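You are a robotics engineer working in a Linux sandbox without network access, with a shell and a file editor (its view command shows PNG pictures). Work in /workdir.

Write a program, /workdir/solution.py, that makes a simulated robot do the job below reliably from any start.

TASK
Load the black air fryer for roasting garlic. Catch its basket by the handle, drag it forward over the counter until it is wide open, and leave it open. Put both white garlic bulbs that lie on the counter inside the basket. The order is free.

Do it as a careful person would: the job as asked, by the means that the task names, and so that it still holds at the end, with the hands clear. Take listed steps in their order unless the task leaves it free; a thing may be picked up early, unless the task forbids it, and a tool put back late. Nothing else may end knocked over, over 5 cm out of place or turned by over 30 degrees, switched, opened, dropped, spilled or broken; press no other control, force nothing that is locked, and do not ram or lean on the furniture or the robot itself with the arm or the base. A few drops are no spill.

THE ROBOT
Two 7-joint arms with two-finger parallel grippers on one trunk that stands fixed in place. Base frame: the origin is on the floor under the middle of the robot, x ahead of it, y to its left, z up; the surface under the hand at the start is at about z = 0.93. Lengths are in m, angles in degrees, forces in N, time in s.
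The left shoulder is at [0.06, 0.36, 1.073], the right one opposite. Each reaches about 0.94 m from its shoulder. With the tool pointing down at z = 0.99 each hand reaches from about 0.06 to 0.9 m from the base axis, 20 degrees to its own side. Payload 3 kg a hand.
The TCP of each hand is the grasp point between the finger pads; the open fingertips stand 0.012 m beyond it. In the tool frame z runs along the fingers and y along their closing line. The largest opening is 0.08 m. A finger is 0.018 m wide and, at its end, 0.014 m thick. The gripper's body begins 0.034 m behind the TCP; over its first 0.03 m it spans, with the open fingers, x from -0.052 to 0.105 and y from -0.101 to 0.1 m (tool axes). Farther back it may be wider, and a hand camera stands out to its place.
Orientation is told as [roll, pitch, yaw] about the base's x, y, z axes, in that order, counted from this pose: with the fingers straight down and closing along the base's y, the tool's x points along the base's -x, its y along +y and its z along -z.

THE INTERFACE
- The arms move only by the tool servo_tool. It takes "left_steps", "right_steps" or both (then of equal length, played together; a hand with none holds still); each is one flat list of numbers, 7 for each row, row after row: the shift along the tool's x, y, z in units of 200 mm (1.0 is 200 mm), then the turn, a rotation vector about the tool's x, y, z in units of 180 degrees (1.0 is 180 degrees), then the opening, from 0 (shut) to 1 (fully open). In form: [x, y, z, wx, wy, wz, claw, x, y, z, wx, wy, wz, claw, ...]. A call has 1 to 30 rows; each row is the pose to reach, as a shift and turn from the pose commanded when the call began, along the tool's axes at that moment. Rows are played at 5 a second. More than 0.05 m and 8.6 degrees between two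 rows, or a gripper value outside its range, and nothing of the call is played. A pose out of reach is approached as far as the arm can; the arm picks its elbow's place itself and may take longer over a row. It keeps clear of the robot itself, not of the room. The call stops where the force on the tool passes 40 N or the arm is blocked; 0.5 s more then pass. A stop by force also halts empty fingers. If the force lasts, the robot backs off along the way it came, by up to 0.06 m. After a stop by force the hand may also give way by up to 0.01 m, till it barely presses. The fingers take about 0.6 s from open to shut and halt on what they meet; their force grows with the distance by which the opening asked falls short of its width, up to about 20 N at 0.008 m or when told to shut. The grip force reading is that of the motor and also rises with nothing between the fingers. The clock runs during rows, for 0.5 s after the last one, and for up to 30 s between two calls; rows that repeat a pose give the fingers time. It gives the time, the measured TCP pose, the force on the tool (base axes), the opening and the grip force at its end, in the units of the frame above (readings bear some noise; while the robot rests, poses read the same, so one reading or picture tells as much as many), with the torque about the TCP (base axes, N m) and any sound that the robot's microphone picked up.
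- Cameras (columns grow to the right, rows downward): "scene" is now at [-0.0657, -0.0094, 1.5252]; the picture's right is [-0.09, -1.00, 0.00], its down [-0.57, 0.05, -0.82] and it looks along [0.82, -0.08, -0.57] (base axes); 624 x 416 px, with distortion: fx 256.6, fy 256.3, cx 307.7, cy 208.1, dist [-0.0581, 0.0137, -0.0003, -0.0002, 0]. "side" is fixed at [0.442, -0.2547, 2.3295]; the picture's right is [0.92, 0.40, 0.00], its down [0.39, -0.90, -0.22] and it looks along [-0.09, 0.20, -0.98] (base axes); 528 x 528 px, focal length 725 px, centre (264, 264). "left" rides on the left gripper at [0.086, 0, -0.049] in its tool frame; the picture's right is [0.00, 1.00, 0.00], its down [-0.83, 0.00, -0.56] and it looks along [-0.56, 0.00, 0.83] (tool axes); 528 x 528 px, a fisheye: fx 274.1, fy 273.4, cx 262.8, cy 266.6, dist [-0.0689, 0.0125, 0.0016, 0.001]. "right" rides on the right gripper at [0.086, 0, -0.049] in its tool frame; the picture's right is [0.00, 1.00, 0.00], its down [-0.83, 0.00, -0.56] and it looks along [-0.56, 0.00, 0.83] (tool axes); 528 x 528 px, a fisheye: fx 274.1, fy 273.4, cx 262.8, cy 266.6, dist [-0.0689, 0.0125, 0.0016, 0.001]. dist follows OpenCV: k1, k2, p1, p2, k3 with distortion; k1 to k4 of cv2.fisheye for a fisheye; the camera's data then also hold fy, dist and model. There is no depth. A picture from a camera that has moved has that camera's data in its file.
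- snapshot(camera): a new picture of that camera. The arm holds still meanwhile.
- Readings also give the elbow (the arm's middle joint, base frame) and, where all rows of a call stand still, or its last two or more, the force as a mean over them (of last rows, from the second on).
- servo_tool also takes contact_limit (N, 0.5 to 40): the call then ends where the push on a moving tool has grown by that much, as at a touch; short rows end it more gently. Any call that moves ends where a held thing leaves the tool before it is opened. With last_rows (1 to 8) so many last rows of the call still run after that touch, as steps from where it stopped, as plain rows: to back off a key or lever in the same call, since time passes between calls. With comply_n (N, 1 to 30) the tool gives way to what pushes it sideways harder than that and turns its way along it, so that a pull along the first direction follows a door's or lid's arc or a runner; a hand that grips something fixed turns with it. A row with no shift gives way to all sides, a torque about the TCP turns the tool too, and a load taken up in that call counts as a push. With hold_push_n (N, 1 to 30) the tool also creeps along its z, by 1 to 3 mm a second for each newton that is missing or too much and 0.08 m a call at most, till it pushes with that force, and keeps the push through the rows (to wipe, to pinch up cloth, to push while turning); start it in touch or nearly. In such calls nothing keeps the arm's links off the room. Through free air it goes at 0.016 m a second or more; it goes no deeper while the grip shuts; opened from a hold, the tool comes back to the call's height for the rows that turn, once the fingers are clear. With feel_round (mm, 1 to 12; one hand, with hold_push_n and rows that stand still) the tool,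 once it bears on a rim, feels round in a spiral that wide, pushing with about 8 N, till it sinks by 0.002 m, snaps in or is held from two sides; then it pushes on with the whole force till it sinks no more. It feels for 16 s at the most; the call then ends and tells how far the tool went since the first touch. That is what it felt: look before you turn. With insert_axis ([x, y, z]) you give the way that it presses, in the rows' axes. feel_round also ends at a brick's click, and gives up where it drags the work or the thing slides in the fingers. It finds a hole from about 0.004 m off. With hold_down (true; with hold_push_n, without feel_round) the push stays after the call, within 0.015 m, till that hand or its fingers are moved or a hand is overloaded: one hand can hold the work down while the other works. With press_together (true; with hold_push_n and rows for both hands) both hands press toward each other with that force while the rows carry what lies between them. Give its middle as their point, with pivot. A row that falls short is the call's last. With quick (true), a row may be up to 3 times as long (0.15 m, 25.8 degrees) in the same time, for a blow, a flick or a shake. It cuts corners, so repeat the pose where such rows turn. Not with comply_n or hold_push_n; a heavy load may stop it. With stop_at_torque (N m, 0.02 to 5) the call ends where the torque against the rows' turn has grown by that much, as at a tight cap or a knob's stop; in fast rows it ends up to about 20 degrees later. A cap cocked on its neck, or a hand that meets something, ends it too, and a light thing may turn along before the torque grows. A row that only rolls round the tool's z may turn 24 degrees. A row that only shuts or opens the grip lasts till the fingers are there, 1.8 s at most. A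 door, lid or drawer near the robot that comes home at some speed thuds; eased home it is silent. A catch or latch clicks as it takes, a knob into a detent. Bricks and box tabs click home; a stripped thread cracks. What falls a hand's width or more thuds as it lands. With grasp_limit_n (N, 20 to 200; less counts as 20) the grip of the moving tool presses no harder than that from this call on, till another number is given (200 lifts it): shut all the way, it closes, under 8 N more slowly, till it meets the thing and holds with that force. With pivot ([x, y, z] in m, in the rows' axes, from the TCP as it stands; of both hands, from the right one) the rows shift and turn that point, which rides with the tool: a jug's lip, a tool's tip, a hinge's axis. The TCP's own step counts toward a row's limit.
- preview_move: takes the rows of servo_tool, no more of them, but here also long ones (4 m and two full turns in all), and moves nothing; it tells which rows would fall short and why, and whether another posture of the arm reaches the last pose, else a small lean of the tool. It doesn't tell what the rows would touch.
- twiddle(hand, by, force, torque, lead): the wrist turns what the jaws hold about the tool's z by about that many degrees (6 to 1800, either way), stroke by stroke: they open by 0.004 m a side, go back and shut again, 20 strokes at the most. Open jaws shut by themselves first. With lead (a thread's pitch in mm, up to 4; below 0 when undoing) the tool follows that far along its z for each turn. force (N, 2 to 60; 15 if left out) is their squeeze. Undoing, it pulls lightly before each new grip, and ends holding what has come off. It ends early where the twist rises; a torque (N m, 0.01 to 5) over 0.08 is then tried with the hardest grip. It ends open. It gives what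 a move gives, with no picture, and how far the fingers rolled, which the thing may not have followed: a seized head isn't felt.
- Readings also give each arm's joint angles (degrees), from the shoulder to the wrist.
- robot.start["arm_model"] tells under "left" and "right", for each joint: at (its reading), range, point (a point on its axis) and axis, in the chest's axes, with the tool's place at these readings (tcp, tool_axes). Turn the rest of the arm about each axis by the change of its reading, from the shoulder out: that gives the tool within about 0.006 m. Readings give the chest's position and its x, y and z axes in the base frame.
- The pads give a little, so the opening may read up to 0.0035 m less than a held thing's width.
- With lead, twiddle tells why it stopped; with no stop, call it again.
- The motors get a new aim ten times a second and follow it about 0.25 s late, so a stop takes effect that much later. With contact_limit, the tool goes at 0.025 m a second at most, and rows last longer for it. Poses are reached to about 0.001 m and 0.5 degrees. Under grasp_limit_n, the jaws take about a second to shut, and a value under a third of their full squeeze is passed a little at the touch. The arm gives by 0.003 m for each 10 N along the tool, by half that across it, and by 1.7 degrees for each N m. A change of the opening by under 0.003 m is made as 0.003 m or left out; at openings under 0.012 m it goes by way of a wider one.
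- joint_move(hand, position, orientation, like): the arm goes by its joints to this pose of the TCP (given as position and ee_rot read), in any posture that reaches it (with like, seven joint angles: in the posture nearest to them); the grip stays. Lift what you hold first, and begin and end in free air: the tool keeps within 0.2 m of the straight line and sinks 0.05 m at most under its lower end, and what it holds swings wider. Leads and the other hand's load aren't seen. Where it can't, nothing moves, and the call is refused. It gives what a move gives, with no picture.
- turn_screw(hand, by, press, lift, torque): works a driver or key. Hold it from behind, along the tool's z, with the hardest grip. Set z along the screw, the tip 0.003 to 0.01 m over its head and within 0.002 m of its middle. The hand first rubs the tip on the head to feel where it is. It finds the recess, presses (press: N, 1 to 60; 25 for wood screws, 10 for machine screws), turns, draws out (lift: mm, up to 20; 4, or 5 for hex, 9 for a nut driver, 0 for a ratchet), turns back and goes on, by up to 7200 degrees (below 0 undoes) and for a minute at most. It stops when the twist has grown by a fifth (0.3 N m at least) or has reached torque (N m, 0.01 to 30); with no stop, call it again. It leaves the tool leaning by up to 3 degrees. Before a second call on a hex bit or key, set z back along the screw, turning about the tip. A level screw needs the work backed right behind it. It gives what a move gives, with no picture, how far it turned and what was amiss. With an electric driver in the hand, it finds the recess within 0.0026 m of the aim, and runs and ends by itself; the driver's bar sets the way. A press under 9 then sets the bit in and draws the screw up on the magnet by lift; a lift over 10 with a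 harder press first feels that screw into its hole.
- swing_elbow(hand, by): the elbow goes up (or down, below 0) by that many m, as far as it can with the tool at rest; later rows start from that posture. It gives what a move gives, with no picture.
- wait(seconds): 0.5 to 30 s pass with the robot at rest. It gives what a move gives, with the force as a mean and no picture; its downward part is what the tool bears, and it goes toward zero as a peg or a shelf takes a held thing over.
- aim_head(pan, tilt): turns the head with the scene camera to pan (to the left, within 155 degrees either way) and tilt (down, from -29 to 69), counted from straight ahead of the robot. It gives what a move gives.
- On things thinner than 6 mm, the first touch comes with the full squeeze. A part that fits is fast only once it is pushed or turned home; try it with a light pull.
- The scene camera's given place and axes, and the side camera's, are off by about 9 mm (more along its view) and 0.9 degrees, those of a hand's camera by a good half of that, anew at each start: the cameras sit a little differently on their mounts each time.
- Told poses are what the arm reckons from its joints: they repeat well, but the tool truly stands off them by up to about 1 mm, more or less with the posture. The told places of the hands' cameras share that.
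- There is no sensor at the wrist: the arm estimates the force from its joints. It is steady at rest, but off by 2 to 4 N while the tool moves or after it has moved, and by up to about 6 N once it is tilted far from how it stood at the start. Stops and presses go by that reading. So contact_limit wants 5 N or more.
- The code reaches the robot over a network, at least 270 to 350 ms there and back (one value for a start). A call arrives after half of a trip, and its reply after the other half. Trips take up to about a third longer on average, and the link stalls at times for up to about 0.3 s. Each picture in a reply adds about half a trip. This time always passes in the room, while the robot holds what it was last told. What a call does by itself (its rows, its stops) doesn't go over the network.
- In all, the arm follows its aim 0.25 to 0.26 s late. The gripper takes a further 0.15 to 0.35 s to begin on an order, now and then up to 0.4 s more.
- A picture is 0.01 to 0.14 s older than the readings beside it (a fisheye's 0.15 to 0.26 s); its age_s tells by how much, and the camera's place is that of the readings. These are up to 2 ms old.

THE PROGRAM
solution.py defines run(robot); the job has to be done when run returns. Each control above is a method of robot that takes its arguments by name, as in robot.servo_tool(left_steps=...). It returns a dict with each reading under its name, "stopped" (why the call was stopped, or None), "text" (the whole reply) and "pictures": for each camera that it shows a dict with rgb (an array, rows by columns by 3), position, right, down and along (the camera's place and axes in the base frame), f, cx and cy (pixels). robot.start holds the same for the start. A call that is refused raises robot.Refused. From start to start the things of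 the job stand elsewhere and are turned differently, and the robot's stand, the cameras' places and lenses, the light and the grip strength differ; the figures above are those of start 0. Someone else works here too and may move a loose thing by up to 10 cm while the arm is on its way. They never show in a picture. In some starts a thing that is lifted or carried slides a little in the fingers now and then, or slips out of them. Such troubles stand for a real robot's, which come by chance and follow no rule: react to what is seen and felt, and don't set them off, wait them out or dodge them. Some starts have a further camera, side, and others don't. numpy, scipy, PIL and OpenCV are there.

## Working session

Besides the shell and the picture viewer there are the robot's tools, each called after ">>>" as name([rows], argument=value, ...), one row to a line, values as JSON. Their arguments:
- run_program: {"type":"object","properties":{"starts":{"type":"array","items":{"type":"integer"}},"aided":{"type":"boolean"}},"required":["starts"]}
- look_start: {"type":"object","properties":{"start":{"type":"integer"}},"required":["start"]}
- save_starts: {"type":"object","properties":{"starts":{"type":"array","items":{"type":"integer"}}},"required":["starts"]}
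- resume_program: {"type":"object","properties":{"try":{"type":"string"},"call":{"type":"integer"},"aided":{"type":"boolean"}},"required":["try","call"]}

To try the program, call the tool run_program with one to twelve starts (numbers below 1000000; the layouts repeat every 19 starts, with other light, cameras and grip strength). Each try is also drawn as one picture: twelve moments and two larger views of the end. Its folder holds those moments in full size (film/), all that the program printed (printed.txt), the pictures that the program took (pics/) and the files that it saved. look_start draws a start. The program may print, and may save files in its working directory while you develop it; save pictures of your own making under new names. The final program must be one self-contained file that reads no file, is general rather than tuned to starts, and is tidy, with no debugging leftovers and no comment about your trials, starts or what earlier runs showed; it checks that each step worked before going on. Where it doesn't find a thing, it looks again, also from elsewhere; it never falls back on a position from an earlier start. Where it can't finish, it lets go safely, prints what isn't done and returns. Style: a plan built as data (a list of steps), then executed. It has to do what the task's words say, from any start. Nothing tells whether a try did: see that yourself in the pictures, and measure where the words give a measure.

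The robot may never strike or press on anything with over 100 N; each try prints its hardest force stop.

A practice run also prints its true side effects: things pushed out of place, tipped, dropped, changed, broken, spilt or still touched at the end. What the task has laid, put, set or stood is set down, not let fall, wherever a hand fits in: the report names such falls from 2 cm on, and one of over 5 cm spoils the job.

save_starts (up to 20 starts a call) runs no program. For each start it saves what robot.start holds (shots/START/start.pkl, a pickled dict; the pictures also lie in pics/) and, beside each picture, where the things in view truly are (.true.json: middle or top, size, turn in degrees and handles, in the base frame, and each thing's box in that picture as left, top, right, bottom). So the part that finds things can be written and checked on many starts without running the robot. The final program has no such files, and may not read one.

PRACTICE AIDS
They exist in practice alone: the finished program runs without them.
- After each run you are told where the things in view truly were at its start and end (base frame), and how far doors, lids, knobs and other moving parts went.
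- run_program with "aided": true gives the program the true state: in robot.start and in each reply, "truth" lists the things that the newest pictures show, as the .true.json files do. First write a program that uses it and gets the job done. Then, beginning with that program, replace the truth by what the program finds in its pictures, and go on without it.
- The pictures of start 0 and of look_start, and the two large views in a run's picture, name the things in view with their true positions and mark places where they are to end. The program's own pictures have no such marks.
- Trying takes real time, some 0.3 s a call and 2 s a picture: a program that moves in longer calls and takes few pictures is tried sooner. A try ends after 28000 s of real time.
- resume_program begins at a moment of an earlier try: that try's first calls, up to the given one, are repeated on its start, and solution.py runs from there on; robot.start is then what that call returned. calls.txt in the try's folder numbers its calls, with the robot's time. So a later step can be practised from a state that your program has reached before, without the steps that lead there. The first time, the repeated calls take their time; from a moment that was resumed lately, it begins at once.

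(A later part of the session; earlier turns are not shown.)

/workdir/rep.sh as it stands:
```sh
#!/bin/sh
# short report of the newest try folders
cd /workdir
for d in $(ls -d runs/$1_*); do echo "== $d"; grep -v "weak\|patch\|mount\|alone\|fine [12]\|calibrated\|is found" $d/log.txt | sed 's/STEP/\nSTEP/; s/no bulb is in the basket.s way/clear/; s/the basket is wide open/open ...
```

>>> run_program(starts=[54,44,24,27,29,31,34,36])

```text
start 54: the program ran to its end; ended at 309 s after 126 calls; force stops 0; side effects: none; picture: runs/011_start54/film.png
truly, at the start (base frame, m): air fryer basket middle [0.617, 0.0, 1.018], slid to 0.0 (shut 0.0, open 0.195); garlic bulb middle [0.302, 0.078, 0.957], turned 42.0 degrees; garlic bulb middle [0.405, -0.413, 0.957], turned 99.0 degrees; air fryer temperature dial middle [0.548, 0.045, 1.16], turned to 0.0 degrees (shut 0.0, open 270.0); rice cooker lid middle [0.633, -0.38, 1.145], turned -90.0 degrees; microwave time dial middle [0.453, 0.292, 1.087], turned to -0.0 degrees (shut 0.0, open 330.0); air fryer timer dial middle [0.548, -0.045, 1.16], turned to 0.0 degrees (shut 0.0, open 270.0); rice cooker heat dial middle [0.503, -0.38, 0.982], turned to 210.0 degrees (shut 210.0, open 0.0); rice cooker middle [0.633, -0.38, 1.025], turned -90.0 degrees; microwave start button middle [0.462, 0.27, 0.979], slid to -0.0 (shut 0.0, open 0.002); microwave stop button middle [0.462, 0.314, 0.979], slid to -0.0 (shut 0.0, open 0.002); rice cooker plug middle [0.888, -0.23, 1.13], turned -90.0 degrees; rice cooker cord middle [0.826, -0.266, 0.972]; microwave door middle [0.478, 0.536, 1.081], turned to 0.0 degrees (shut 0.0, open 100.0); air fryer plug middle [0.888, 0.185, 1.2], turned -90.0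 degrees
truly, at the end (base frame, m): air fryer basket middle [0.423, 0.0, 1.018], slid to 0.1944 (shut 0.0, open 0.195); garlic bulb middle [0.505, 0.001, 0.989], turned 44.0 degrees; air fryer basket inside top [0.5, 0.0, 0.962], turned -90.0 degrees; garlic bulb middle [0.57, 0.0, 0.989], turned 112.0 degrees; microwave door middle [0.478, 0.536, 1.081], turned to 0.0 degrees (shut 0.0, open 100.0); microwave time dial middle [0.453, 0.292, 1.087], turned to -0.0 degrees (shut 0.0, open 330.0); bread roll middle [0.33, 0.58, 0.953]; rice cooker heat dial middle [0.503, -0.38, 0.982], turned to 210.0 degrees (shut 210.0, open 0.0); microwave stop button middle [0.462, 0.314, 0.979], slid to -0.0 (shut 0.0, open 0.002); microwave start button middle [0.462, 0.27, 0.979], slid to -0.0 (shut 0.0, open 0.002); rice cooker lid middle [0.633, -0.38, 1.145], turned -90.0 degrees; bread roll middle [0.34, 0.69, 0.953]; empanada middle [0.346, -0.68, 0.941], turned 90.0 degrees; rice cooker middle [0.633, -0.38, 1.025], turned -90.0 degrees; microwave turntable middle [0.658, 0.528, 0.978], turned to 0.0 degrees (shut 0.0, open 90.0)
truly, parts that move: air fryer basket slides from 0 (shut) to 195 (open) mm: 0 at the start, 0 to 195 on the way, 194.4 at the end; air fryer temperature dial turns from 0 (shut) to 270 (open) degrees: 0 at the start, 0 to 0 on the way, 0 at the end; microwave time dial turns from 0 (shut) to 330 (open) degrees: -0 at the start, -0 to -0 on the way, -0 at the end; air fryer timer dial turns from 0 (shut) to 270 (open) degrees: 0 at the start, 0 to 0 on the way, 0 at the end; rice cooker heat dial turns from 210 (shut) to 0 (open) degrees: 210 at the start, 210 to 210 on the way, 210 at the end; microwave start button slides from 0 (shut) to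 2 (open) mm: -0 at the start, -0 to -0 on the way, -0 at the end; microwave stop button slides from 0 (shut) to 2 (open) mm: -0 at the start, -0 to -0 on the way, -0 at the end; microwave door turns from 0 (shut) to 100 (open) degrees: 0 at the start, 0 to 0 on the way, 0 at the end
Done: the basket is open, with both bulbs inside.

start 44: the program ran to its end; ended at 346 s after 144 calls; force stops 1, the hardest at 40 N; side effects: none; picture: runs/011_start44/film.png
truly, at the start (base frame, m): air fryer basket middle [0.667, 0.05, 1.018], slid to 0.0 (shut 0.0, open 0.195); garlic bulb middle [0.332, 0.197, 0.957], turned 19.0 degrees; garlic bulb middle [0.346, 0.09, 0.957], turned -167.0 degrees; air fryer timer dial middle [0.598, 0.005, 1.16], turned to 0.0 degrees (shut 0.0, open 270.0); microwave time dial middle [0.503, 0.342, 1.087], turned to -0.0 degrees (shut 0.0, open 330.0); air fryer temperature dial middle [0.598, 0.095, 1.16], turned to 0.0 degrees (shut 0.0, open 270.0); rice cooker lid middle [0.683, -0.33, 1.145], turned -90.0 degrees; microwave start button middle [0.512, 0.319, 0.979], slid to -0.0 (shut 0.0, open 0.002); microwave stop button middle [0.512, 0.363, 0.979], slid to -0.0 (shut 0.0, open 0.002); rice cooker heat dial middle [0.553, -0.33, 0.982], turned to 210.0 degrees (shut 210.0, open 0.0); microwave door middle [0.528, 0.586, 1.081], turned to 0.0 degrees (shut 0.0, open 100.0); rice cooker middle [0.683, -0.33, 1.025], turned -90.0 degrees; rice cooker cord middle [0.876, -0.216, 0.972]; empanada middle [0.395, -0.403, 0.941], turned 90.0 degrees; bread roll middle [0.38, 0.63, 0.953]; microwave turntable middle [0.708, 0.577, 0.978], turned to 0.0 degrees (shut 0.0, open 90.0)
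truly, at the end (base frame, m): air fryer basket middle [0.473, 0.05, 1.018], slid to 0.1947 (shut 0.0, open 0.195); garlic bulb middle [0.622, 0.049, 0.989], turned 23.0 degrees; air fryer basket inside top [0.55, 0.05, 0.962], turned -90.0 degrees; garlic bulb middle [0.559, 0.05, 0.989], turned 174.0 degrees; microwave time dial middle [0.503, 0.342, 1.087], turned to -0.0 degrees (shut 0.0, open 330.0); microwave door middle [0.528, 0.586, 1.081], turned to 0.0 degrees (shut 0.0, open 100.0); empanada middle [0.395, -0.403, 0.941], turned 90.0 degrees; microwave stop button middle [0.512, 0.363, 0.979], slid to -0.0 (shut 0.0, open 0.002); bread roll middle [0.38, 0.63, 0.953]; microwave start button middle [0.512, 0.319, 0.979], slid to -0.0 (shut 0.0, open 0.002); rice cooker heat dial middle [0.553, -0.33, 0.982], turned to 210.0 degrees (shut 210.0, open 0.0); bread roll middle [0.39, 0.74, 0.953]; rice cooker lid middle [0.683, -0.33, 1.145], turned -90.0 degrees
truly, parts that move: air fryer basket slides from 0 (shut) to 195 (open) mm: 0 at the start, 0 to 195 on the way, 194.7 at the end; air fryer timer dial turns from 0 (shut) to 270 (open) degrees: 0 at the start, 0 to 0 on the way, 0 at the end; microwave time dial turns from 0 (shut) to 330 (open) degrees: -0 at the start, -0 to -0 on the way, -0 at the end; air fryer temperature dial turns from 0 (shut) to 270 (open) degrees: 0 at the start, 0 to 0 on the way, 0 at the end; microwave start button slides from 0 (shut) to 2 (open) mm: -0 at the start, -0 to -0 on the way, -0 at the end; microwave stop button slides from 0 (shut) to 2 (open) mm: -0 at the start, -0 to -0 on the way, -0 at the end; rice cooker heat dial turns from 210 (shut) to 0 (open) degrees: 210 at the start, 210 to 210 on the way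, 210 at the end; microwave door turns from 0 (shut) to 100 (open) degrees: 0 at the start, 0 to 0 on the way, 0 at the end
Done: the basket is open, with both bulbs inside.

start 24: the program ran to its end; ended at 259 s after 103 calls; force stops 0; side effects: none; picture: runs/011_start24/film.png
truly, at the start (base frame, m): air fryer basket middle [0.717, 0.1, 1.018], slid to 0.0 (shut 0.0, open 0.195); garlic bulb middle [0.493, 0.518, 0.957], turned 86.0 degrees; garlic bulb middle [0.388, 0.308, 0.957], turned -170.0 degrees; microwave time dial middle [0.552, 0.392, 1.087], turned to -0.0 degrees (shut 0.0, open 330.0); air fryer timer dial middle [0.648, 0.055, 1.16], turned to 0.0 degrees (shut 0.0, open 270.0); microwave stop button middle [0.562, 0.414, 0.979], slid to -0.0 (shut 0.0, open 0.002); air fryer temperature dial middle [0.648, 0.145, 1.16], turned to 0.0 degrees (shut 0.0, open 270.0); microwave start button middle [0.562, 0.37, 0.979], slid to -0.0 (shut 0.0, open 0.002); microwave door middle [0.578, 0.636, 1.081], turned to 0.0 degrees (shut 0.0, open 100.0); rice cooker lid middle [0.733, -0.28, 1.145], turned -90.0 degrees; bread roll middle [0.43, 0.68, 0.953]; rice cooker heat dial middle [0.603, -0.28, 0.982], turned to 210.0 degrees (shut 210.0, open 0.0); empanada middle [0.445, -0.239, 0.941], turned 90.0 degrees; rice cooker middle [0.733, -0.28, 1.025], turned -90.0 degrees; microwave turntable middle [0.758, 0.628, 0.978], turned to 0.0 degrees (shut 0.0, open 90.0); bread roll middle [0.44, 0.79, 0.953]
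truly, at the end (base frame, m): air fryer basket middle [0.523, 0.1, 1.018], slid to 0.1947 (shut 0.0, open 0.195); garlic bulb middle [0.599, 0.102, 0.989], turned 69.0 degrees; air fryer basket inside top [0.6, 0.1, 0.962], turned -90.0 degrees; garlic bulb middle [0.671, 0.1, 0.989], turned 167.0 degrees; microwave time dial middle [0.552, 0.392, 1.087], turned to -0.0 degrees (shut 0.0, open 330.0); microwave stop button middle [0.562, 0.414, 0.979], slid to -0.0 (shut 0.0, open 0.002); microwave door middle [0.578, 0.636, 1.081], turned to 0.0 degrees (shut 0.0, open 100.0); microwave start button middle [0.562, 0.37, 0.979], slid to -0.0 (shut 0.0, open 0.002); bread roll middle [0.43, 0.68, 0.953]; empanada middle [0.445, -0.239, 0.941], turned 90.0 degrees; rice cooker heat dial middle [0.603, -0.28, 0.982], turned to 210.0 degrees (shut 210.0, open 0.0)
truly, parts that move: air fryer basket slides from 0 (shut) to 195 (open) mm: 0 at the start, 0 to 195 on the way, 194.7 at the end; microwave time dial turns from 0 (shut) to 330 (open) degrees: -0 at the start, -0 to -0 on the way, -0 at the end; air fryer timer dial turns from 0 (shut) to 270 (open) degrees: 0 at the start, 0 to 0 on the way, 0 at the end; microwave stop button slides from 0 (shut) to 2 (open) mm: -0 at the start, -0 to -0 on the way, -0 at the end; air fryer temperature dial turns from 0 (shut) to 270 (open) degrees: 0 at the start, 0 to 0 on the way, 0 at the end; microwave start button slides from 0 (shut) to 2 (open) mm: -0 at the start, -0 to -0 on the way, -0 at the end; microwave door turns from 0 (shut) to 100 (open) degrees: 0 at the start, 0 to 0 on the way, 0 at the end; rice cooker heat dial turns from 210 (shut) to 0 (open) degrees: 210 at the start, 210 to 210 on the way, 210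 at the end
Done: the basket is open, with both bulbs inside.

start 27: the program ran to its end; ended at 303 s after 127 calls; force stops 0; side effects: none; picture: runs/011_start27/film.png
truly, at the start (base frame, m): air fryer basket middle [0.667, 0.05, 1.018], slid to 0.0 (shut 0.0, open 0.195); garlic bulb middle [0.422, 0.215, 0.957], turned 72.0 degrees; garlic bulb middle [0.376, -0.169, 0.957], turned 112.0 degrees; rice cooker lid middle [0.683, -0.33, 1.145], turned -90.0 degrees; microwave time dial middle [0.503, 0.342, 1.087], turned to -0.0 degrees (shut 0.0, open 330.0); rice cooker middle [0.683, -0.33, 1.025], turned -90.0 degrees; rice cooker heat dial middle [0.553, -0.33, 0.982], turned to 210.0 degrees (shut 210.0, open 0.0); air fryer temperature dial middle [0.598, 0.095, 1.16], turned to 0.0 degrees (shut 0.0, open 270.0); microwave start button middle [0.512, 0.319, 0.979], slid to -0.0 (shut 0.0, open 0.002); air fryer timer dial middle [0.598, 0.005, 1.16], turned to 0.0 degrees (shut 0.0, open 270.0); microwave stop button middle [0.512, 0.363, 0.979], slid to -0.0 (shut 0.0, open 0.002); empanada middle [0.395, -0.347, 0.941], turned 90.0 degrees; rice cooker plug middle [0.938, -0.18, 1.13], turned -90.0 degrees; rice cooker cord middle [0.876, -0.216, 0.972]; microwave door middle [0.528, 0.586, 1.081], turned to 0.0 degrees (shut 0.0, open 100.0)
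truly, at the end (base frame, m): air fryer basket middle [0.473, 0.05, 1.018], slid to 0.1949 (shut 0.0, open 0.195); garlic bulb middle [0.562, 0.05, 0.989], turned 78.0 degrees; air fryer basket inside top [0.55, 0.05, 0.962], turned -90.0 degrees; garlic bulb middle [0.621, 0.05, 0.989], turned 112.0 degrees; microwave time dial middle [0.503, 0.342, 1.087], turned to -0.0 degrees (shut 0.0, open 330.0); microwave door middle [0.528, 0.586, 1.081], turned to 0.0 degrees (shut 0.0, open 100.0); empanada middle [0.395, -0.347, 0.941], turned 90.0 degrees; microwave stop button middle [0.512, 0.363, 0.979], slid to -0.0 (shut 0.0, open 0.002); bread roll middle [0.38, 0.63, 0.953]; microwave start button middle [0.512, 0.319, 0.979], slid to -0.0 (shut 0.0, open 0.002); rice cooker heat dial middle [0.553, -0.33, 0.982], turned to 210.0 degrees (shut 210.0, open 0.0); bread roll middle [0.39, 0.74, 0.953]; rice cooker lid middle [0.683, -0.33, 1.145], turned -90.0 degrees
truly, parts that move: air fryer basket slides from 0 (shut) to 195 (open) mm: 0 at the start, 0 to 195 on the way, 194.9 at the end; microwave time dial turns from 0 (shut) to 330 (open) degrees: -0 at the start, -0 to -0 on the way, -0 at the end; rice cooker heat dial turns from 210 (shut) to 0 (open) degrees: 210 at the start, 210 to 210 on the way, 210 at the end; air fryer temperature dial turns from 0 (shut) to 270 (open) degrees: 0 at the start, 0 to 0 on the way, 0 at the end; microwave start button slides from 0 (shut) to 2 (open) mm: -0 at the start, -0 to -0 on the way, -0 at the end; air fryer timer dial turns from 0 (shut) to 270 (open) degrees: 0 at the start, 0 to 0 on the way, 0 at the end; microwave stop button slides from 0 (shut) to 2 (open) mm: -0 at the start, -0 to -0 on the way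, -0 at the end; microwave door turns from 0 (shut) to 100 (open) degrees: 0 at the start, 0 to 0 on the way, 0 at the end
Setback: the bulb is no longer there
Done: the basket is open, with both bulbs inside.

start 29: the program ran to its end; ended at 301 s after 121 calls; force stops 0; side effects: none; picture: runs/011_start29/film.png
truly, at the start (base frame, m): air fryer basket middle [0.667, 0.1, 1.018], slid to 0.0 (shut 0.0, open 0.195); garlic bulb middle [0.37, -0.098, 0.957], turned 3.0 degrees; garlic bulb middle [0.497, -0.202, 0.957], turned -90.0 degrees; air fryer temperature dial middle [0.598, 0.145, 1.16], turned to 0.0 degrees (shut 0.0, open 270.0); air fryer timer dial middle [0.598, 0.055, 1.16], turned to 0.0 degrees (shut 0.0, open 270.0); microwave time dial middle [0.502, 0.392, 1.087], turned to -0.0 degrees (shut 0.0, open 330.0); rice cooker lid middle [0.683, -0.28, 1.145], turned -90.0 degrees; microwave start button middle [0.512, 0.37, 0.979], slid to -0.0 (shut 0.0, open 0.002); rice cooker heat dial middle [0.553, -0.28, 0.982], turned to 210.0 degrees (shut 210.0, open 0.0); microwave stop button middle [0.512, 0.414, 0.979], slid to -0.0 (shut 0.0, open 0.002); rice cooker middle [0.683, -0.28, 1.025], turned -90.0 degrees; air fryer plug middle [0.938, 0.285, 1.2], turned -90.0 degrees; microwave door middle [0.528, 0.636, 1.081], turned to 0.0 degrees (shut 0.0, open 100.0); air fryer cord middle [0.902, 0.28, 1.021]
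truly, at the end (base frame, m): air fryer basket middle [0.473, 0.1, 1.018], slid to 0.1947 (shut 0.0, open 0.195); garlic bulb middle [0.622, 0.103, 0.989], turned 22.0 degrees; air fryer basket inside top [0.55, 0.1, 0.962], turned -90.0 degrees; garlic bulb middle [0.55, 0.107, 0.989], turned -94.0 degrees; microwave time dial middle [0.502, 0.392, 1.087], turned to -0.0 degrees (shut 0.0, open 330.0); empanada middle [0.396, -0.556, 0.941], turned 90.0 degrees; microwave stop button middle [0.512, 0.414, 0.979], slid to -0.0 (shut 0.0, open 0.002); microwave door middle [0.528, 0.636, 1.081], turned to 0.0 degrees (shut 0.0, open 100.0); microwave start button middle [0.512, 0.37, 0.979], slid to -0.0 (shut 0.0, open 0.002); bread roll middle [0.38, 0.68, 0.953]; rice cooker heat dial middle [0.553, -0.28, 0.982], turned to 210.0 degrees (shut 210.0, open 0.0); rice cooker lid middle [0.683, -0.28, 1.145], turned -90.0 degrees; air fryer temperature dial middle [0.598, 0.145, 1.16], turned to 0.0 degrees (shut 0.0, open 270.0); bread roll middle [0.39, 0.79, 0.953]
truly, parts that move: air fryer basket slides from 0 (shut) to 195 (open) mm: 0 at the start, 0 to 195 on the way, 194.7 at the end; air fryer temperature dial turns from 0 (shut) to 270 (open) degrees: 0 at the start, 0 to 0 on the way, 0 at the end; air fryer timer dial turns from 0 (shut) to 270 (open) degrees: 0 at the start, 0 to 0 on the way, 0 at the end; microwave time dial turns from 0 (shut) to 330 (open) degrees: -0 at the start, -0 to -0 on the way, -0 at the end; microwave start button slides from 0 (shut) to 2 (open) mm: -0 at the start, -0 to -0 on the way, -0 at the end; rice cooker heat dial turns from 210 (shut) to 0 (open) degrees: 210 at the start, 210 to 210 on the way, 210 at the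 end; microwave stop button slides from 0 (shut) to 2 (open) mm: -0 at the start, -0 to -0 on the way, -0 at the end; microwave door turns from 0 (shut) to 100 (open) degrees: 0 at the start, 0 to 0 on the way, 0 at the end
Done: the basket is open, with both bulbs inside.

start 31: the program ran to its end; ended at 302 s after 124 calls; force stops 0; side effects: none; picture: runs/011_start31/film.png
truly, at the start (base frame, m): air fryer basket middle [0.667, 0.0, 1.018], slid to 0.0 (shut 0.0, open 0.195); garlic bulb middle [0.369, 0.265, 0.957], turned -18.0 degrees; garlic bulb middle [0.451, -0.126, 0.957], turned 108.0 degrees; microwave time dial middle [0.503, 0.292, 1.087], turned to -0.0 degrees (shut 0.0, open 330.0); air fryer timer dial middle [0.598, -0.045, 1.16], turned to 0.0 degrees (shut 0.0, open 270.0); air fryer temperature dial middle [0.598, 0.045, 1.16], turned to 0.0 degrees (shut 0.0, open 270.0); microwave start button middle [0.512, 0.269, 0.979], slid to -0.0 (shut 0.0, open 0.002); microwave stop button middle [0.512, 0.314, 0.979], slid to -0.0 (shut 0.0, open 0.002); rice cooker lid middle [0.683, -0.38, 1.145], turned -90.0 degrees; rice cooker heat dial middle [0.553, -0.38, 0.982], turned to 210.0 degrees (shut 210.0, open 0.0); microwave door middle [0.528, 0.536, 1.081], turned to 0.0 degrees (shut 0.0, open 100.0); rice cooker middle [0.683, -0.38, 1.025], turned -90.0 degrees; air fryer plug middle [0.938, 0.185, 1.2], turned -90.0 degrees; air fryer cord middle [0.902, 0.179, 1.021]
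truly, at the end (base frame, m): air fryer basket middle [0.473, 0.0, 1.018], slid to 0.1948 (shut 0.0, open 0.195); garlic bulb middle [0.565, 0.002, 0.989], turned -22.0 degrees; air fryer basket inside top [0.55, 0.0, 0.962], turned -90.0 degrees; garlic bulb middle [0.621, 0.001, 0.989], turned 112.0 degrees; microwave door middle [0.528, 0.536, 1.081], turned to 0.0 degrees (shut 0.0, open 100.0); microwave time dial middle [0.503, 0.292, 1.087], turned to -0.0 degrees (shut 0.0, open 330.0); bread roll middle [0.38, 0.58, 0.953]; empanada middle [0.455, -0.5, 0.941], turned 90.0 degrees; microwave stop button middle [0.512, 0.314, 0.979], slid to -0.0 (shut 0.0, open 0.002); rice cooker heat dial middle [0.553, -0.38, 0.982], turned to 210.0 degrees (shut 210.0, open 0.0); microwave start button middle [0.512, 0.269, 0.979], slid to -0.0 (shut 0.0, open 0.002); bread roll middle [0.39, 0.69, 0.953]; rice cooker lid middle [0.683, -0.38, 1.145], turned -90.0 degrees; rice cooker middle [0.683, -0.38, 1.025], turned -90.0 degrees
truly, parts that move: air fryer basket slides from 0 (shut) to 195 (open) mm: 0 at the start, 0 to 195 on the way, 194.8 at the end; microwave time dial turns from 0 (shut) to 330 (open) degrees: -0 at the start, -0 to -0 on the way, -0 at the end; air fryer timer dial turns from 0 (shut) to 270 (open) degrees: 0 at the start, 0 to 0 on the way, 0 at the end; air fryer temperature dial turns from 0 (shut) to 270 (open) degrees: 0 at the start, 0 to 0 on the way, 0 at the end; microwave start button slides from 0 (shut) to 2 (open) mm: -0 at the start, -0 to -0 on the way, -0 at the end; microwave stop button slides from 0 (shut) to 2 (open) mm: -0 at the start, -0 to -0 on the way, -0 at the end; rice cooker heat dial turns from 210 (shut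) to 0 (open) degrees: 210 at the start, 210 to 210 on the way, 210 at the end; microwave door turns from 0 (shut) to 100 (open) degrees: 0 at the start, 0 to 0 on the way, 0 at the end
Done: the basket is open, with both bulbs inside.

start 34: the program ran to its end; ended at 302 s after 120 calls; force stops 0; side effects: none; picture: runs/011_start34/film.png
truly, at the start (base frame, m): air fryer basket middle [0.667, 0.05, 1.018], slid to 0.0 (shut 0.0, open 0.195); garlic bulb middle [0.317, 0.128, 0.957], turned -177.0 degrees; garlic bulb middle [0.324, -0.429, 0.957], turned -139.0 degrees; air fryer temperature dial middle [0.598, 0.095, 1.16], turned to 0.0 degrees (shut 0.0, open 270.0); rice cooker lid middle [0.683, -0.33, 1.145], turned -90.0 degrees; air fryer timer dial middle [0.598, 0.005, 1.16], turned to 0.0 degrees (shut 0.0, open 270.0); microwave time dial middle [0.503, 0.342, 1.087], turned to -0.0 degrees (shut 0.0, open 330.0); rice cooker heat dial middle [0.553, -0.33, 0.982], turned to 210.0 degrees (shut 210.0, open 0.0); rice cooker middle [0.683, -0.33, 1.025], turned -90.0 degrees; microwave start button middle [0.512, 0.32, 0.979], slid to -0.0 (shut 0.0, open 0.002); microwave stop button middle [0.512, 0.364, 0.979], slid to -0.0 (shut 0.0, open 0.002); rice cooker plug middle [0.938, -0.18, 1.13], turned -90.0 degrees; rice cooker cord middle [0.876, -0.216, 0.972]
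truly, at the end (base frame, m): air fryer basket middle [0.473, 0.05, 1.018], slid to 0.1949 (shut 0.0, open 0.195); garlic bulb middle [0.619, 0.053, 0.989], turned -165.0 degrees; air fryer basket inside top [0.55, 0.05, 0.962], turned -90.0 degrees; garlic bulb middle [0.562, 0.052, 0.989], turned -147.0 degrees; microwave time dial middle [0.503, 0.342, 1.087], turned to -0.0 degrees (shut 0.0, open 330.0); microwave door middle [0.528, 0.586, 1.081], turned to 0.0 degrees (shut 0.0, open 100.0); bread roll middle [0.38, 0.63, 0.953]; microwave stop button middle [0.512, 0.364, 0.979], slid to -0.0 (shut 0.0, open 0.002); empanada middle [0.396, -0.613, 0.941], turned 90.0 degrees; microwave start button middle [0.512, 0.32, 0.979], slid to -0.0 (shut 0.0, open 0.002); rice cooker heat dial middle [0.553, -0.33, 0.982], turned to 210.0 degrees (shut 210.0, open 0.0); bread roll middle [0.39, 0.74, 0.953]; rice cooker lid middle [0.683, -0.33, 1.145], turned -90.0 degrees
truly, parts that move: air fryer basket slides from 0 (shut) to 195 (open) mm: 0 at the start, 0 to 195 on the way, 194.9 at the end; air fryer temperature dial turns from 0 (shut) to 270 (open) degrees: 0 at the start, 0 to 0 on the way, 0 at the end; air fryer timer dial turns from 0 (shut) to 270 (open) degrees: 0 at the start, 0 to 0 on the way, 0 at the end; microwave time dial turns from 0 (shut) to 330 (open) degrees: -0 at the start, -0 to -0 on the way, -0 at the end; rice cooker heat dial turns from 210 (shut) to 0 (open) degrees: 210 at the start, 210 to 210 on the way, 210 at the end; microwave start button slides from 0 (shut) to 2 (open) mm: -0 at the start, -0 to -0 on the way, -0 at the end; microwave stop button slides from 0 (shut) to 2 (open) mm: -0 at the start, -0 to -0 on the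 way, -0 at the end; microwave door turns from 0 (shut) to 100 (open) degrees: 0 at the start, 0 to 0 on the way, 0 at the end
Done: the basket is open, with both bulbs inside.

start 36: the program ran to its end; ended at 62 s after 39 calls; force stops 0; side effects: none; picture: runs/011_start36/film.png
truly, at the start (base frame, m): air fryer basket middle [0.667, 0.05, 1.018], slid to 0.0 (shut 0.0, open 0.195); garlic bulb middle [0.356, 0.132, 0.957], turned 76.0 degrees; garlic bulb middle [0.438, -0.425, 0.957], turned -13.0 degrees; air fryer temperature dial middle [0.598, 0.095, 1.16], turned to 0.0 degrees (shut 0.0, open 270.0); air fryer timer dial middle [0.598, 0.005, 1.16], turned to 0.0 degrees (shut 0.0, open 270.0); microwave time dial middle [0.503, 0.342, 1.087], turned to -0.0 degrees (shut 0.0, open 330.0); rice cooker heat dial middle [0.553, -0.33, 0.982], turned to 210.0 degrees (shut 210.0, open 0.0); rice cooker lid middle [0.683, -0.33, 1.145], turned -90.0 degrees; microwave start button middle [0.512, 0.32, 0.979], slid to -0.0 (shut 0.0, open 0.002); rice cooker middle [0.683, -0.33, 1.025], turned -90.0 degrees; microwave stop button middle [0.512, 0.364, 0.979], slid to -0.0 (shut 0.0, open 0.002)
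truly, at the end (base frame, m): air fryer basket middle [0.667, 0.05, 1.018], slid to 0.0 (shut 0.0, open 0.195); garlic bulb middle [0.356, 0.132, 0.957], turned 76.0 degrees; garlic bulb middle [0.438, -0.425, 0.957], turned -13.0 degrees; microwave time dial middle [0.503, 0.342, 1.087], turned to -0.0 degrees (shut 0.0, open 330.0); microwave start button middle [0.512, 0.32, 0.979], slid to -0.0 (shut 0.0, open 0.002); microwave stop button middle [0.512, 0.364, 0.979], slid to -0.0 (shut 0.0, open 0.002); rice cooker heat dial middle [0.553, -0.33, 0.982], turned to 210.0 degrees (shut 210.0, open 0.0); air fryer temperature dial middle [0.598, 0.095, 1.16], turned to 0.0 degrees (shut 0.0, open 270.0); microwave door middle [0.528, 0.586, 1.081], turned to 0.0 degrees (shut 0.0, open 100.0); rice cooker lid middle [0.683, -0.33, 1.145], turned -90.0 degrees; bread roll middle [0.38, 0.63, 0.953]; rice cooker middle [0.683, -0.33, 1.025], turned -90.0 degrees; empanada middle [0.396, -0.632, 0.941], turned 90.0 degrees; air fryer timer dial middle [0.598, 0.005, 1.16], turned to 0.0 degrees (shut 0.0, open 270.0)
truly, parts that move: air fryer basket slides from 0 (shut) to 195 (open) mm: 0 at the start, 0 to 0 on the way, 0 at the end; air fryer temperature dial turns from 0 (shut) to 270 (open) degrees: 0 at the start, 0 to 0 on the way, 0 at the end; air fryer timer dial turns from 0 (shut) to 270 (open) degrees: 0 at the start, 0 to 0 on the way, 0 at the end; microwave time dial turns from 0 (shut) to 330 (open) degrees: -0 at the start, -0 to -0 on the way, -0 at the end; rice cooker heat dial turns from 210 (shut) to 0 (open) degrees: 210 at the start, 210 to 210 on the way, 210 at the end; microwave start button slides from 0 (shut) to 2 (open) mm: -0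 at the start, -0 to -0 on the way, -0 at the end; microwave stop button slides from 0 (shut) to 2 (open) mm: -0 at the start, -0 to -0 on the way, -0 at the end; microwave door turns from 0 (shut) to 100 (open) degrees: 0 at the start, 0 to 0 on the way, 0 at the end
Setback: too little of the counter matches between the views
Setback: too little of the counter matches between the views
Setback: too little of the counter matches between the views
Not done: the cameras are calibrated; the fryer is found; the scene is surveyed; the basket is wide open; one bulb is in the basket; both bulbs are in the basket; the hands are clear
```

```bash
cd /workdir; ./rep.sh 011 | sed 's/| slide [-0-9.]*//g; s/, 0.979//g; s/\[\[[-0-9. ]*\]\]//g'
```

```text
== runs/011_start24
 rough [0.585 0.1 0. ] 0.89 0.43| fine 4 [592.5 102.2 -0.5] 0.64| loose [[-0.1, 0.418], [-0.207, 0.206]]
STEP open 62.9| pulled 0.1944 True y 0.1003| loose [[-0.1, 0.418], [-0.207, 0.206]]
STEP one 103.8| grasp left 0.1 -15 [-0.207 0.206] | inside [[0.0825, -0.0008]]| loose [[-0.101, 0.418]]
STEP both 187.2| grasp left 0.2 -25 [-0.101 0.418] | inside [[0.081, -0.0009], [0.0085, 0.0005]]| loose []|

== runs/011_start27
 rough [0.535 0.05 0. ] 1.1 0.56| fine 4 [541.9 50.3 -0.3] 0.65| loose [[-0.122, 0.164], [-0.167, -0.223]]
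STEP clear 61.0| grasp left 0.0 -15 [-0.122 0.164] |SETBACK the bulb is no longer there 69.3| loose [[-0.069, 0.092], [-0.167, -0.223]]
STEP clear 73.7| grasp left 0.0 -15 [-0.069 0.092] | loose [[-0.153, 0.281], [-0.168, -0.223]]
STEP open 111.2| pulled 0.1946 True y 0.0501| loose [[-0.153, 0.282], [-0.167, -0.223]]
STEP one 147.6| grasp right 0.0 -15 [-0.167 -0.223] | inside [[0.079, -0.0011]]| loose [[-0.153, 0.282]]
STEP both 232.2| grasp left 0.2 0 [-0.153 0.282] | inside [[0.019, 0.0001], [0.083, 0.0014]]| loose []|

== runs/011_start29
 rough [0.54 0.1 0. ] 0.94 0.36| fine 4 [541.8 103.6 -0.3] 0.67| loose [[-0.041, -0.306], [-0.171, -0.202]]
STEP clear 62.1| grasp right 0.0 -15 [-0.171 -0.202] | loose [[-0.149, -0.25], [-0.041, -0.306]]
STEP open 103.9| pulled 0.1954 True y 0.1013| loose [[-0.149, -0.25], [-0.041, -0.306]]
STEP one 141.3| grasp right 0.0 -15 [-0.149 -0.25 ] | inside [[0.08, 0.0014]]| loose [[-0.041, -0.306]]
STEP both 227.5| grasp right 0.5 -25 [-0.041 -0.306] | inside [[0.084, 0.0014], [0.0085, 0.0055]]| loose []|

== runs/011_start31
 rough [0.535 0. 0. ] 1.18 0.51| fine 4 [542.8 0.9 -0.3] 0.66| loose [[-0.177, 0.264], [-0.093, -0.126]]
STEP clear 63.6| grasp right 0.0 -15 [-0.093 -0.126] | loose [[-0.177, 0.264], [-0.154, -0.251]]
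STEP open 104.4| pulled 0.195 True y -0.0003| loose [[-0.177, 0.264], [-0.154, -0.251]]
STEP one 140.6| grasp right 0.0 -15 [-0.154 -0.251] | inside [[0.081, 0.0013]]| loose [[-0.177, 0.264]]
STEP both 226.0| grasp left 0.2 0 [-0.177 0.264] | grasp left 0.2 0 [-0.202 0.218] | inside [[0.0195, 0.002], [0.084, 0.0013]]| loose []|

== runs/011_start34
 rough [0.535 0.05 0. ] 1.06 0.56| fine 4 [541.1 52. -0.2] 0.67| loose [[-0.227, 0.076], [-0.219, -0.483]]
STEP clear 62.7| grasp left 0.0 -15 [-0.227 0.076] | loose [[-0.152, 0.252], [-0.219, -0.484]]
STEP open 105.2| pulled 0.1955 True y 0.0501| loose [[-0.152, 0.252], [-0.219, -0.483]]
STEP one 142.3| grasp left 0.1 -15 [-0.152 0.252] | inside [[0.0805, 0.0033]]| loose [[-0.219, -0.483]]
STEP both 227.7| grasp right 0.9 0 [-0.219 -0.483] | inside [[0.019, -0.0005], [0.084, 0.0038]]| loose []|

== runs/011_start36
SETBACK too little of the counter matches between the views 20.3|SETBACK too little of the counter matches between the views 41.1|SETBACK too little of the counter matches between the views 61.1|

== runs/011_start44
 rough [0.53 0.05 0. ] 0.98 0.55| fine 4 [543. 49.7 0.3] 0.64| loose [[-0.212, 0.15], [-0.199, 0.043]]
STEP clear 61.9| grasp left 0.1 -15 [-0.199 0.043] | loose [[-0.212, 0.15], [-0.152, 0.254]]
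STEP clear 103.9| grasp left 0.2 0 [-0.212 0.15 ] | loose [[-0.152, 0.253], [-0.153, 0.371]]
STEP open 148.0| pulled 0.1945 True y 0.0498| loose [[-0.152, 0.253], [-0.153, 0.372]]
STEP one 183.3| grasp left 0.1 -15 [-0.153 0.372] | inside [[0.08, 0.0001]]| loose [[-0.152, 0.253]]
STEP both 273.2| grasp left 0.1 -15 [-0.152 0.253] | inside [[0.0795, 0.0001], [0.015, 0.0015]]| loose []|

== runs/011_start54
 rough [0.49 0. 0. ] 0.96 0.55| fine 4 [491.3 0.6 -0.3] 0.65| loose [[-0.191, 0.078], [-0.084, -0.418]]
STEP clear 61.8| grasp left 0.0 -15 [-0.191 0.078] | loose [[-0.117, 0.282], [-0.084, -0.418]]
STEP open 108.8| pulled 0.1955 True y 0.0003| loose [[-0.117, 0.282], [-0.085, -0.418]]
STEP one 145.4| grasp right 0.1 -15 [-0.085 -0.418] | inside [[0.0805, -0.0011]]| loose [[-0.118, 0.282]]
STEP both 234.3| grasp left 0.2 -15 [-0.118 0.282] | inside [[0.08, -0.0006], [0.014, 0.0005]]| loose []|
```

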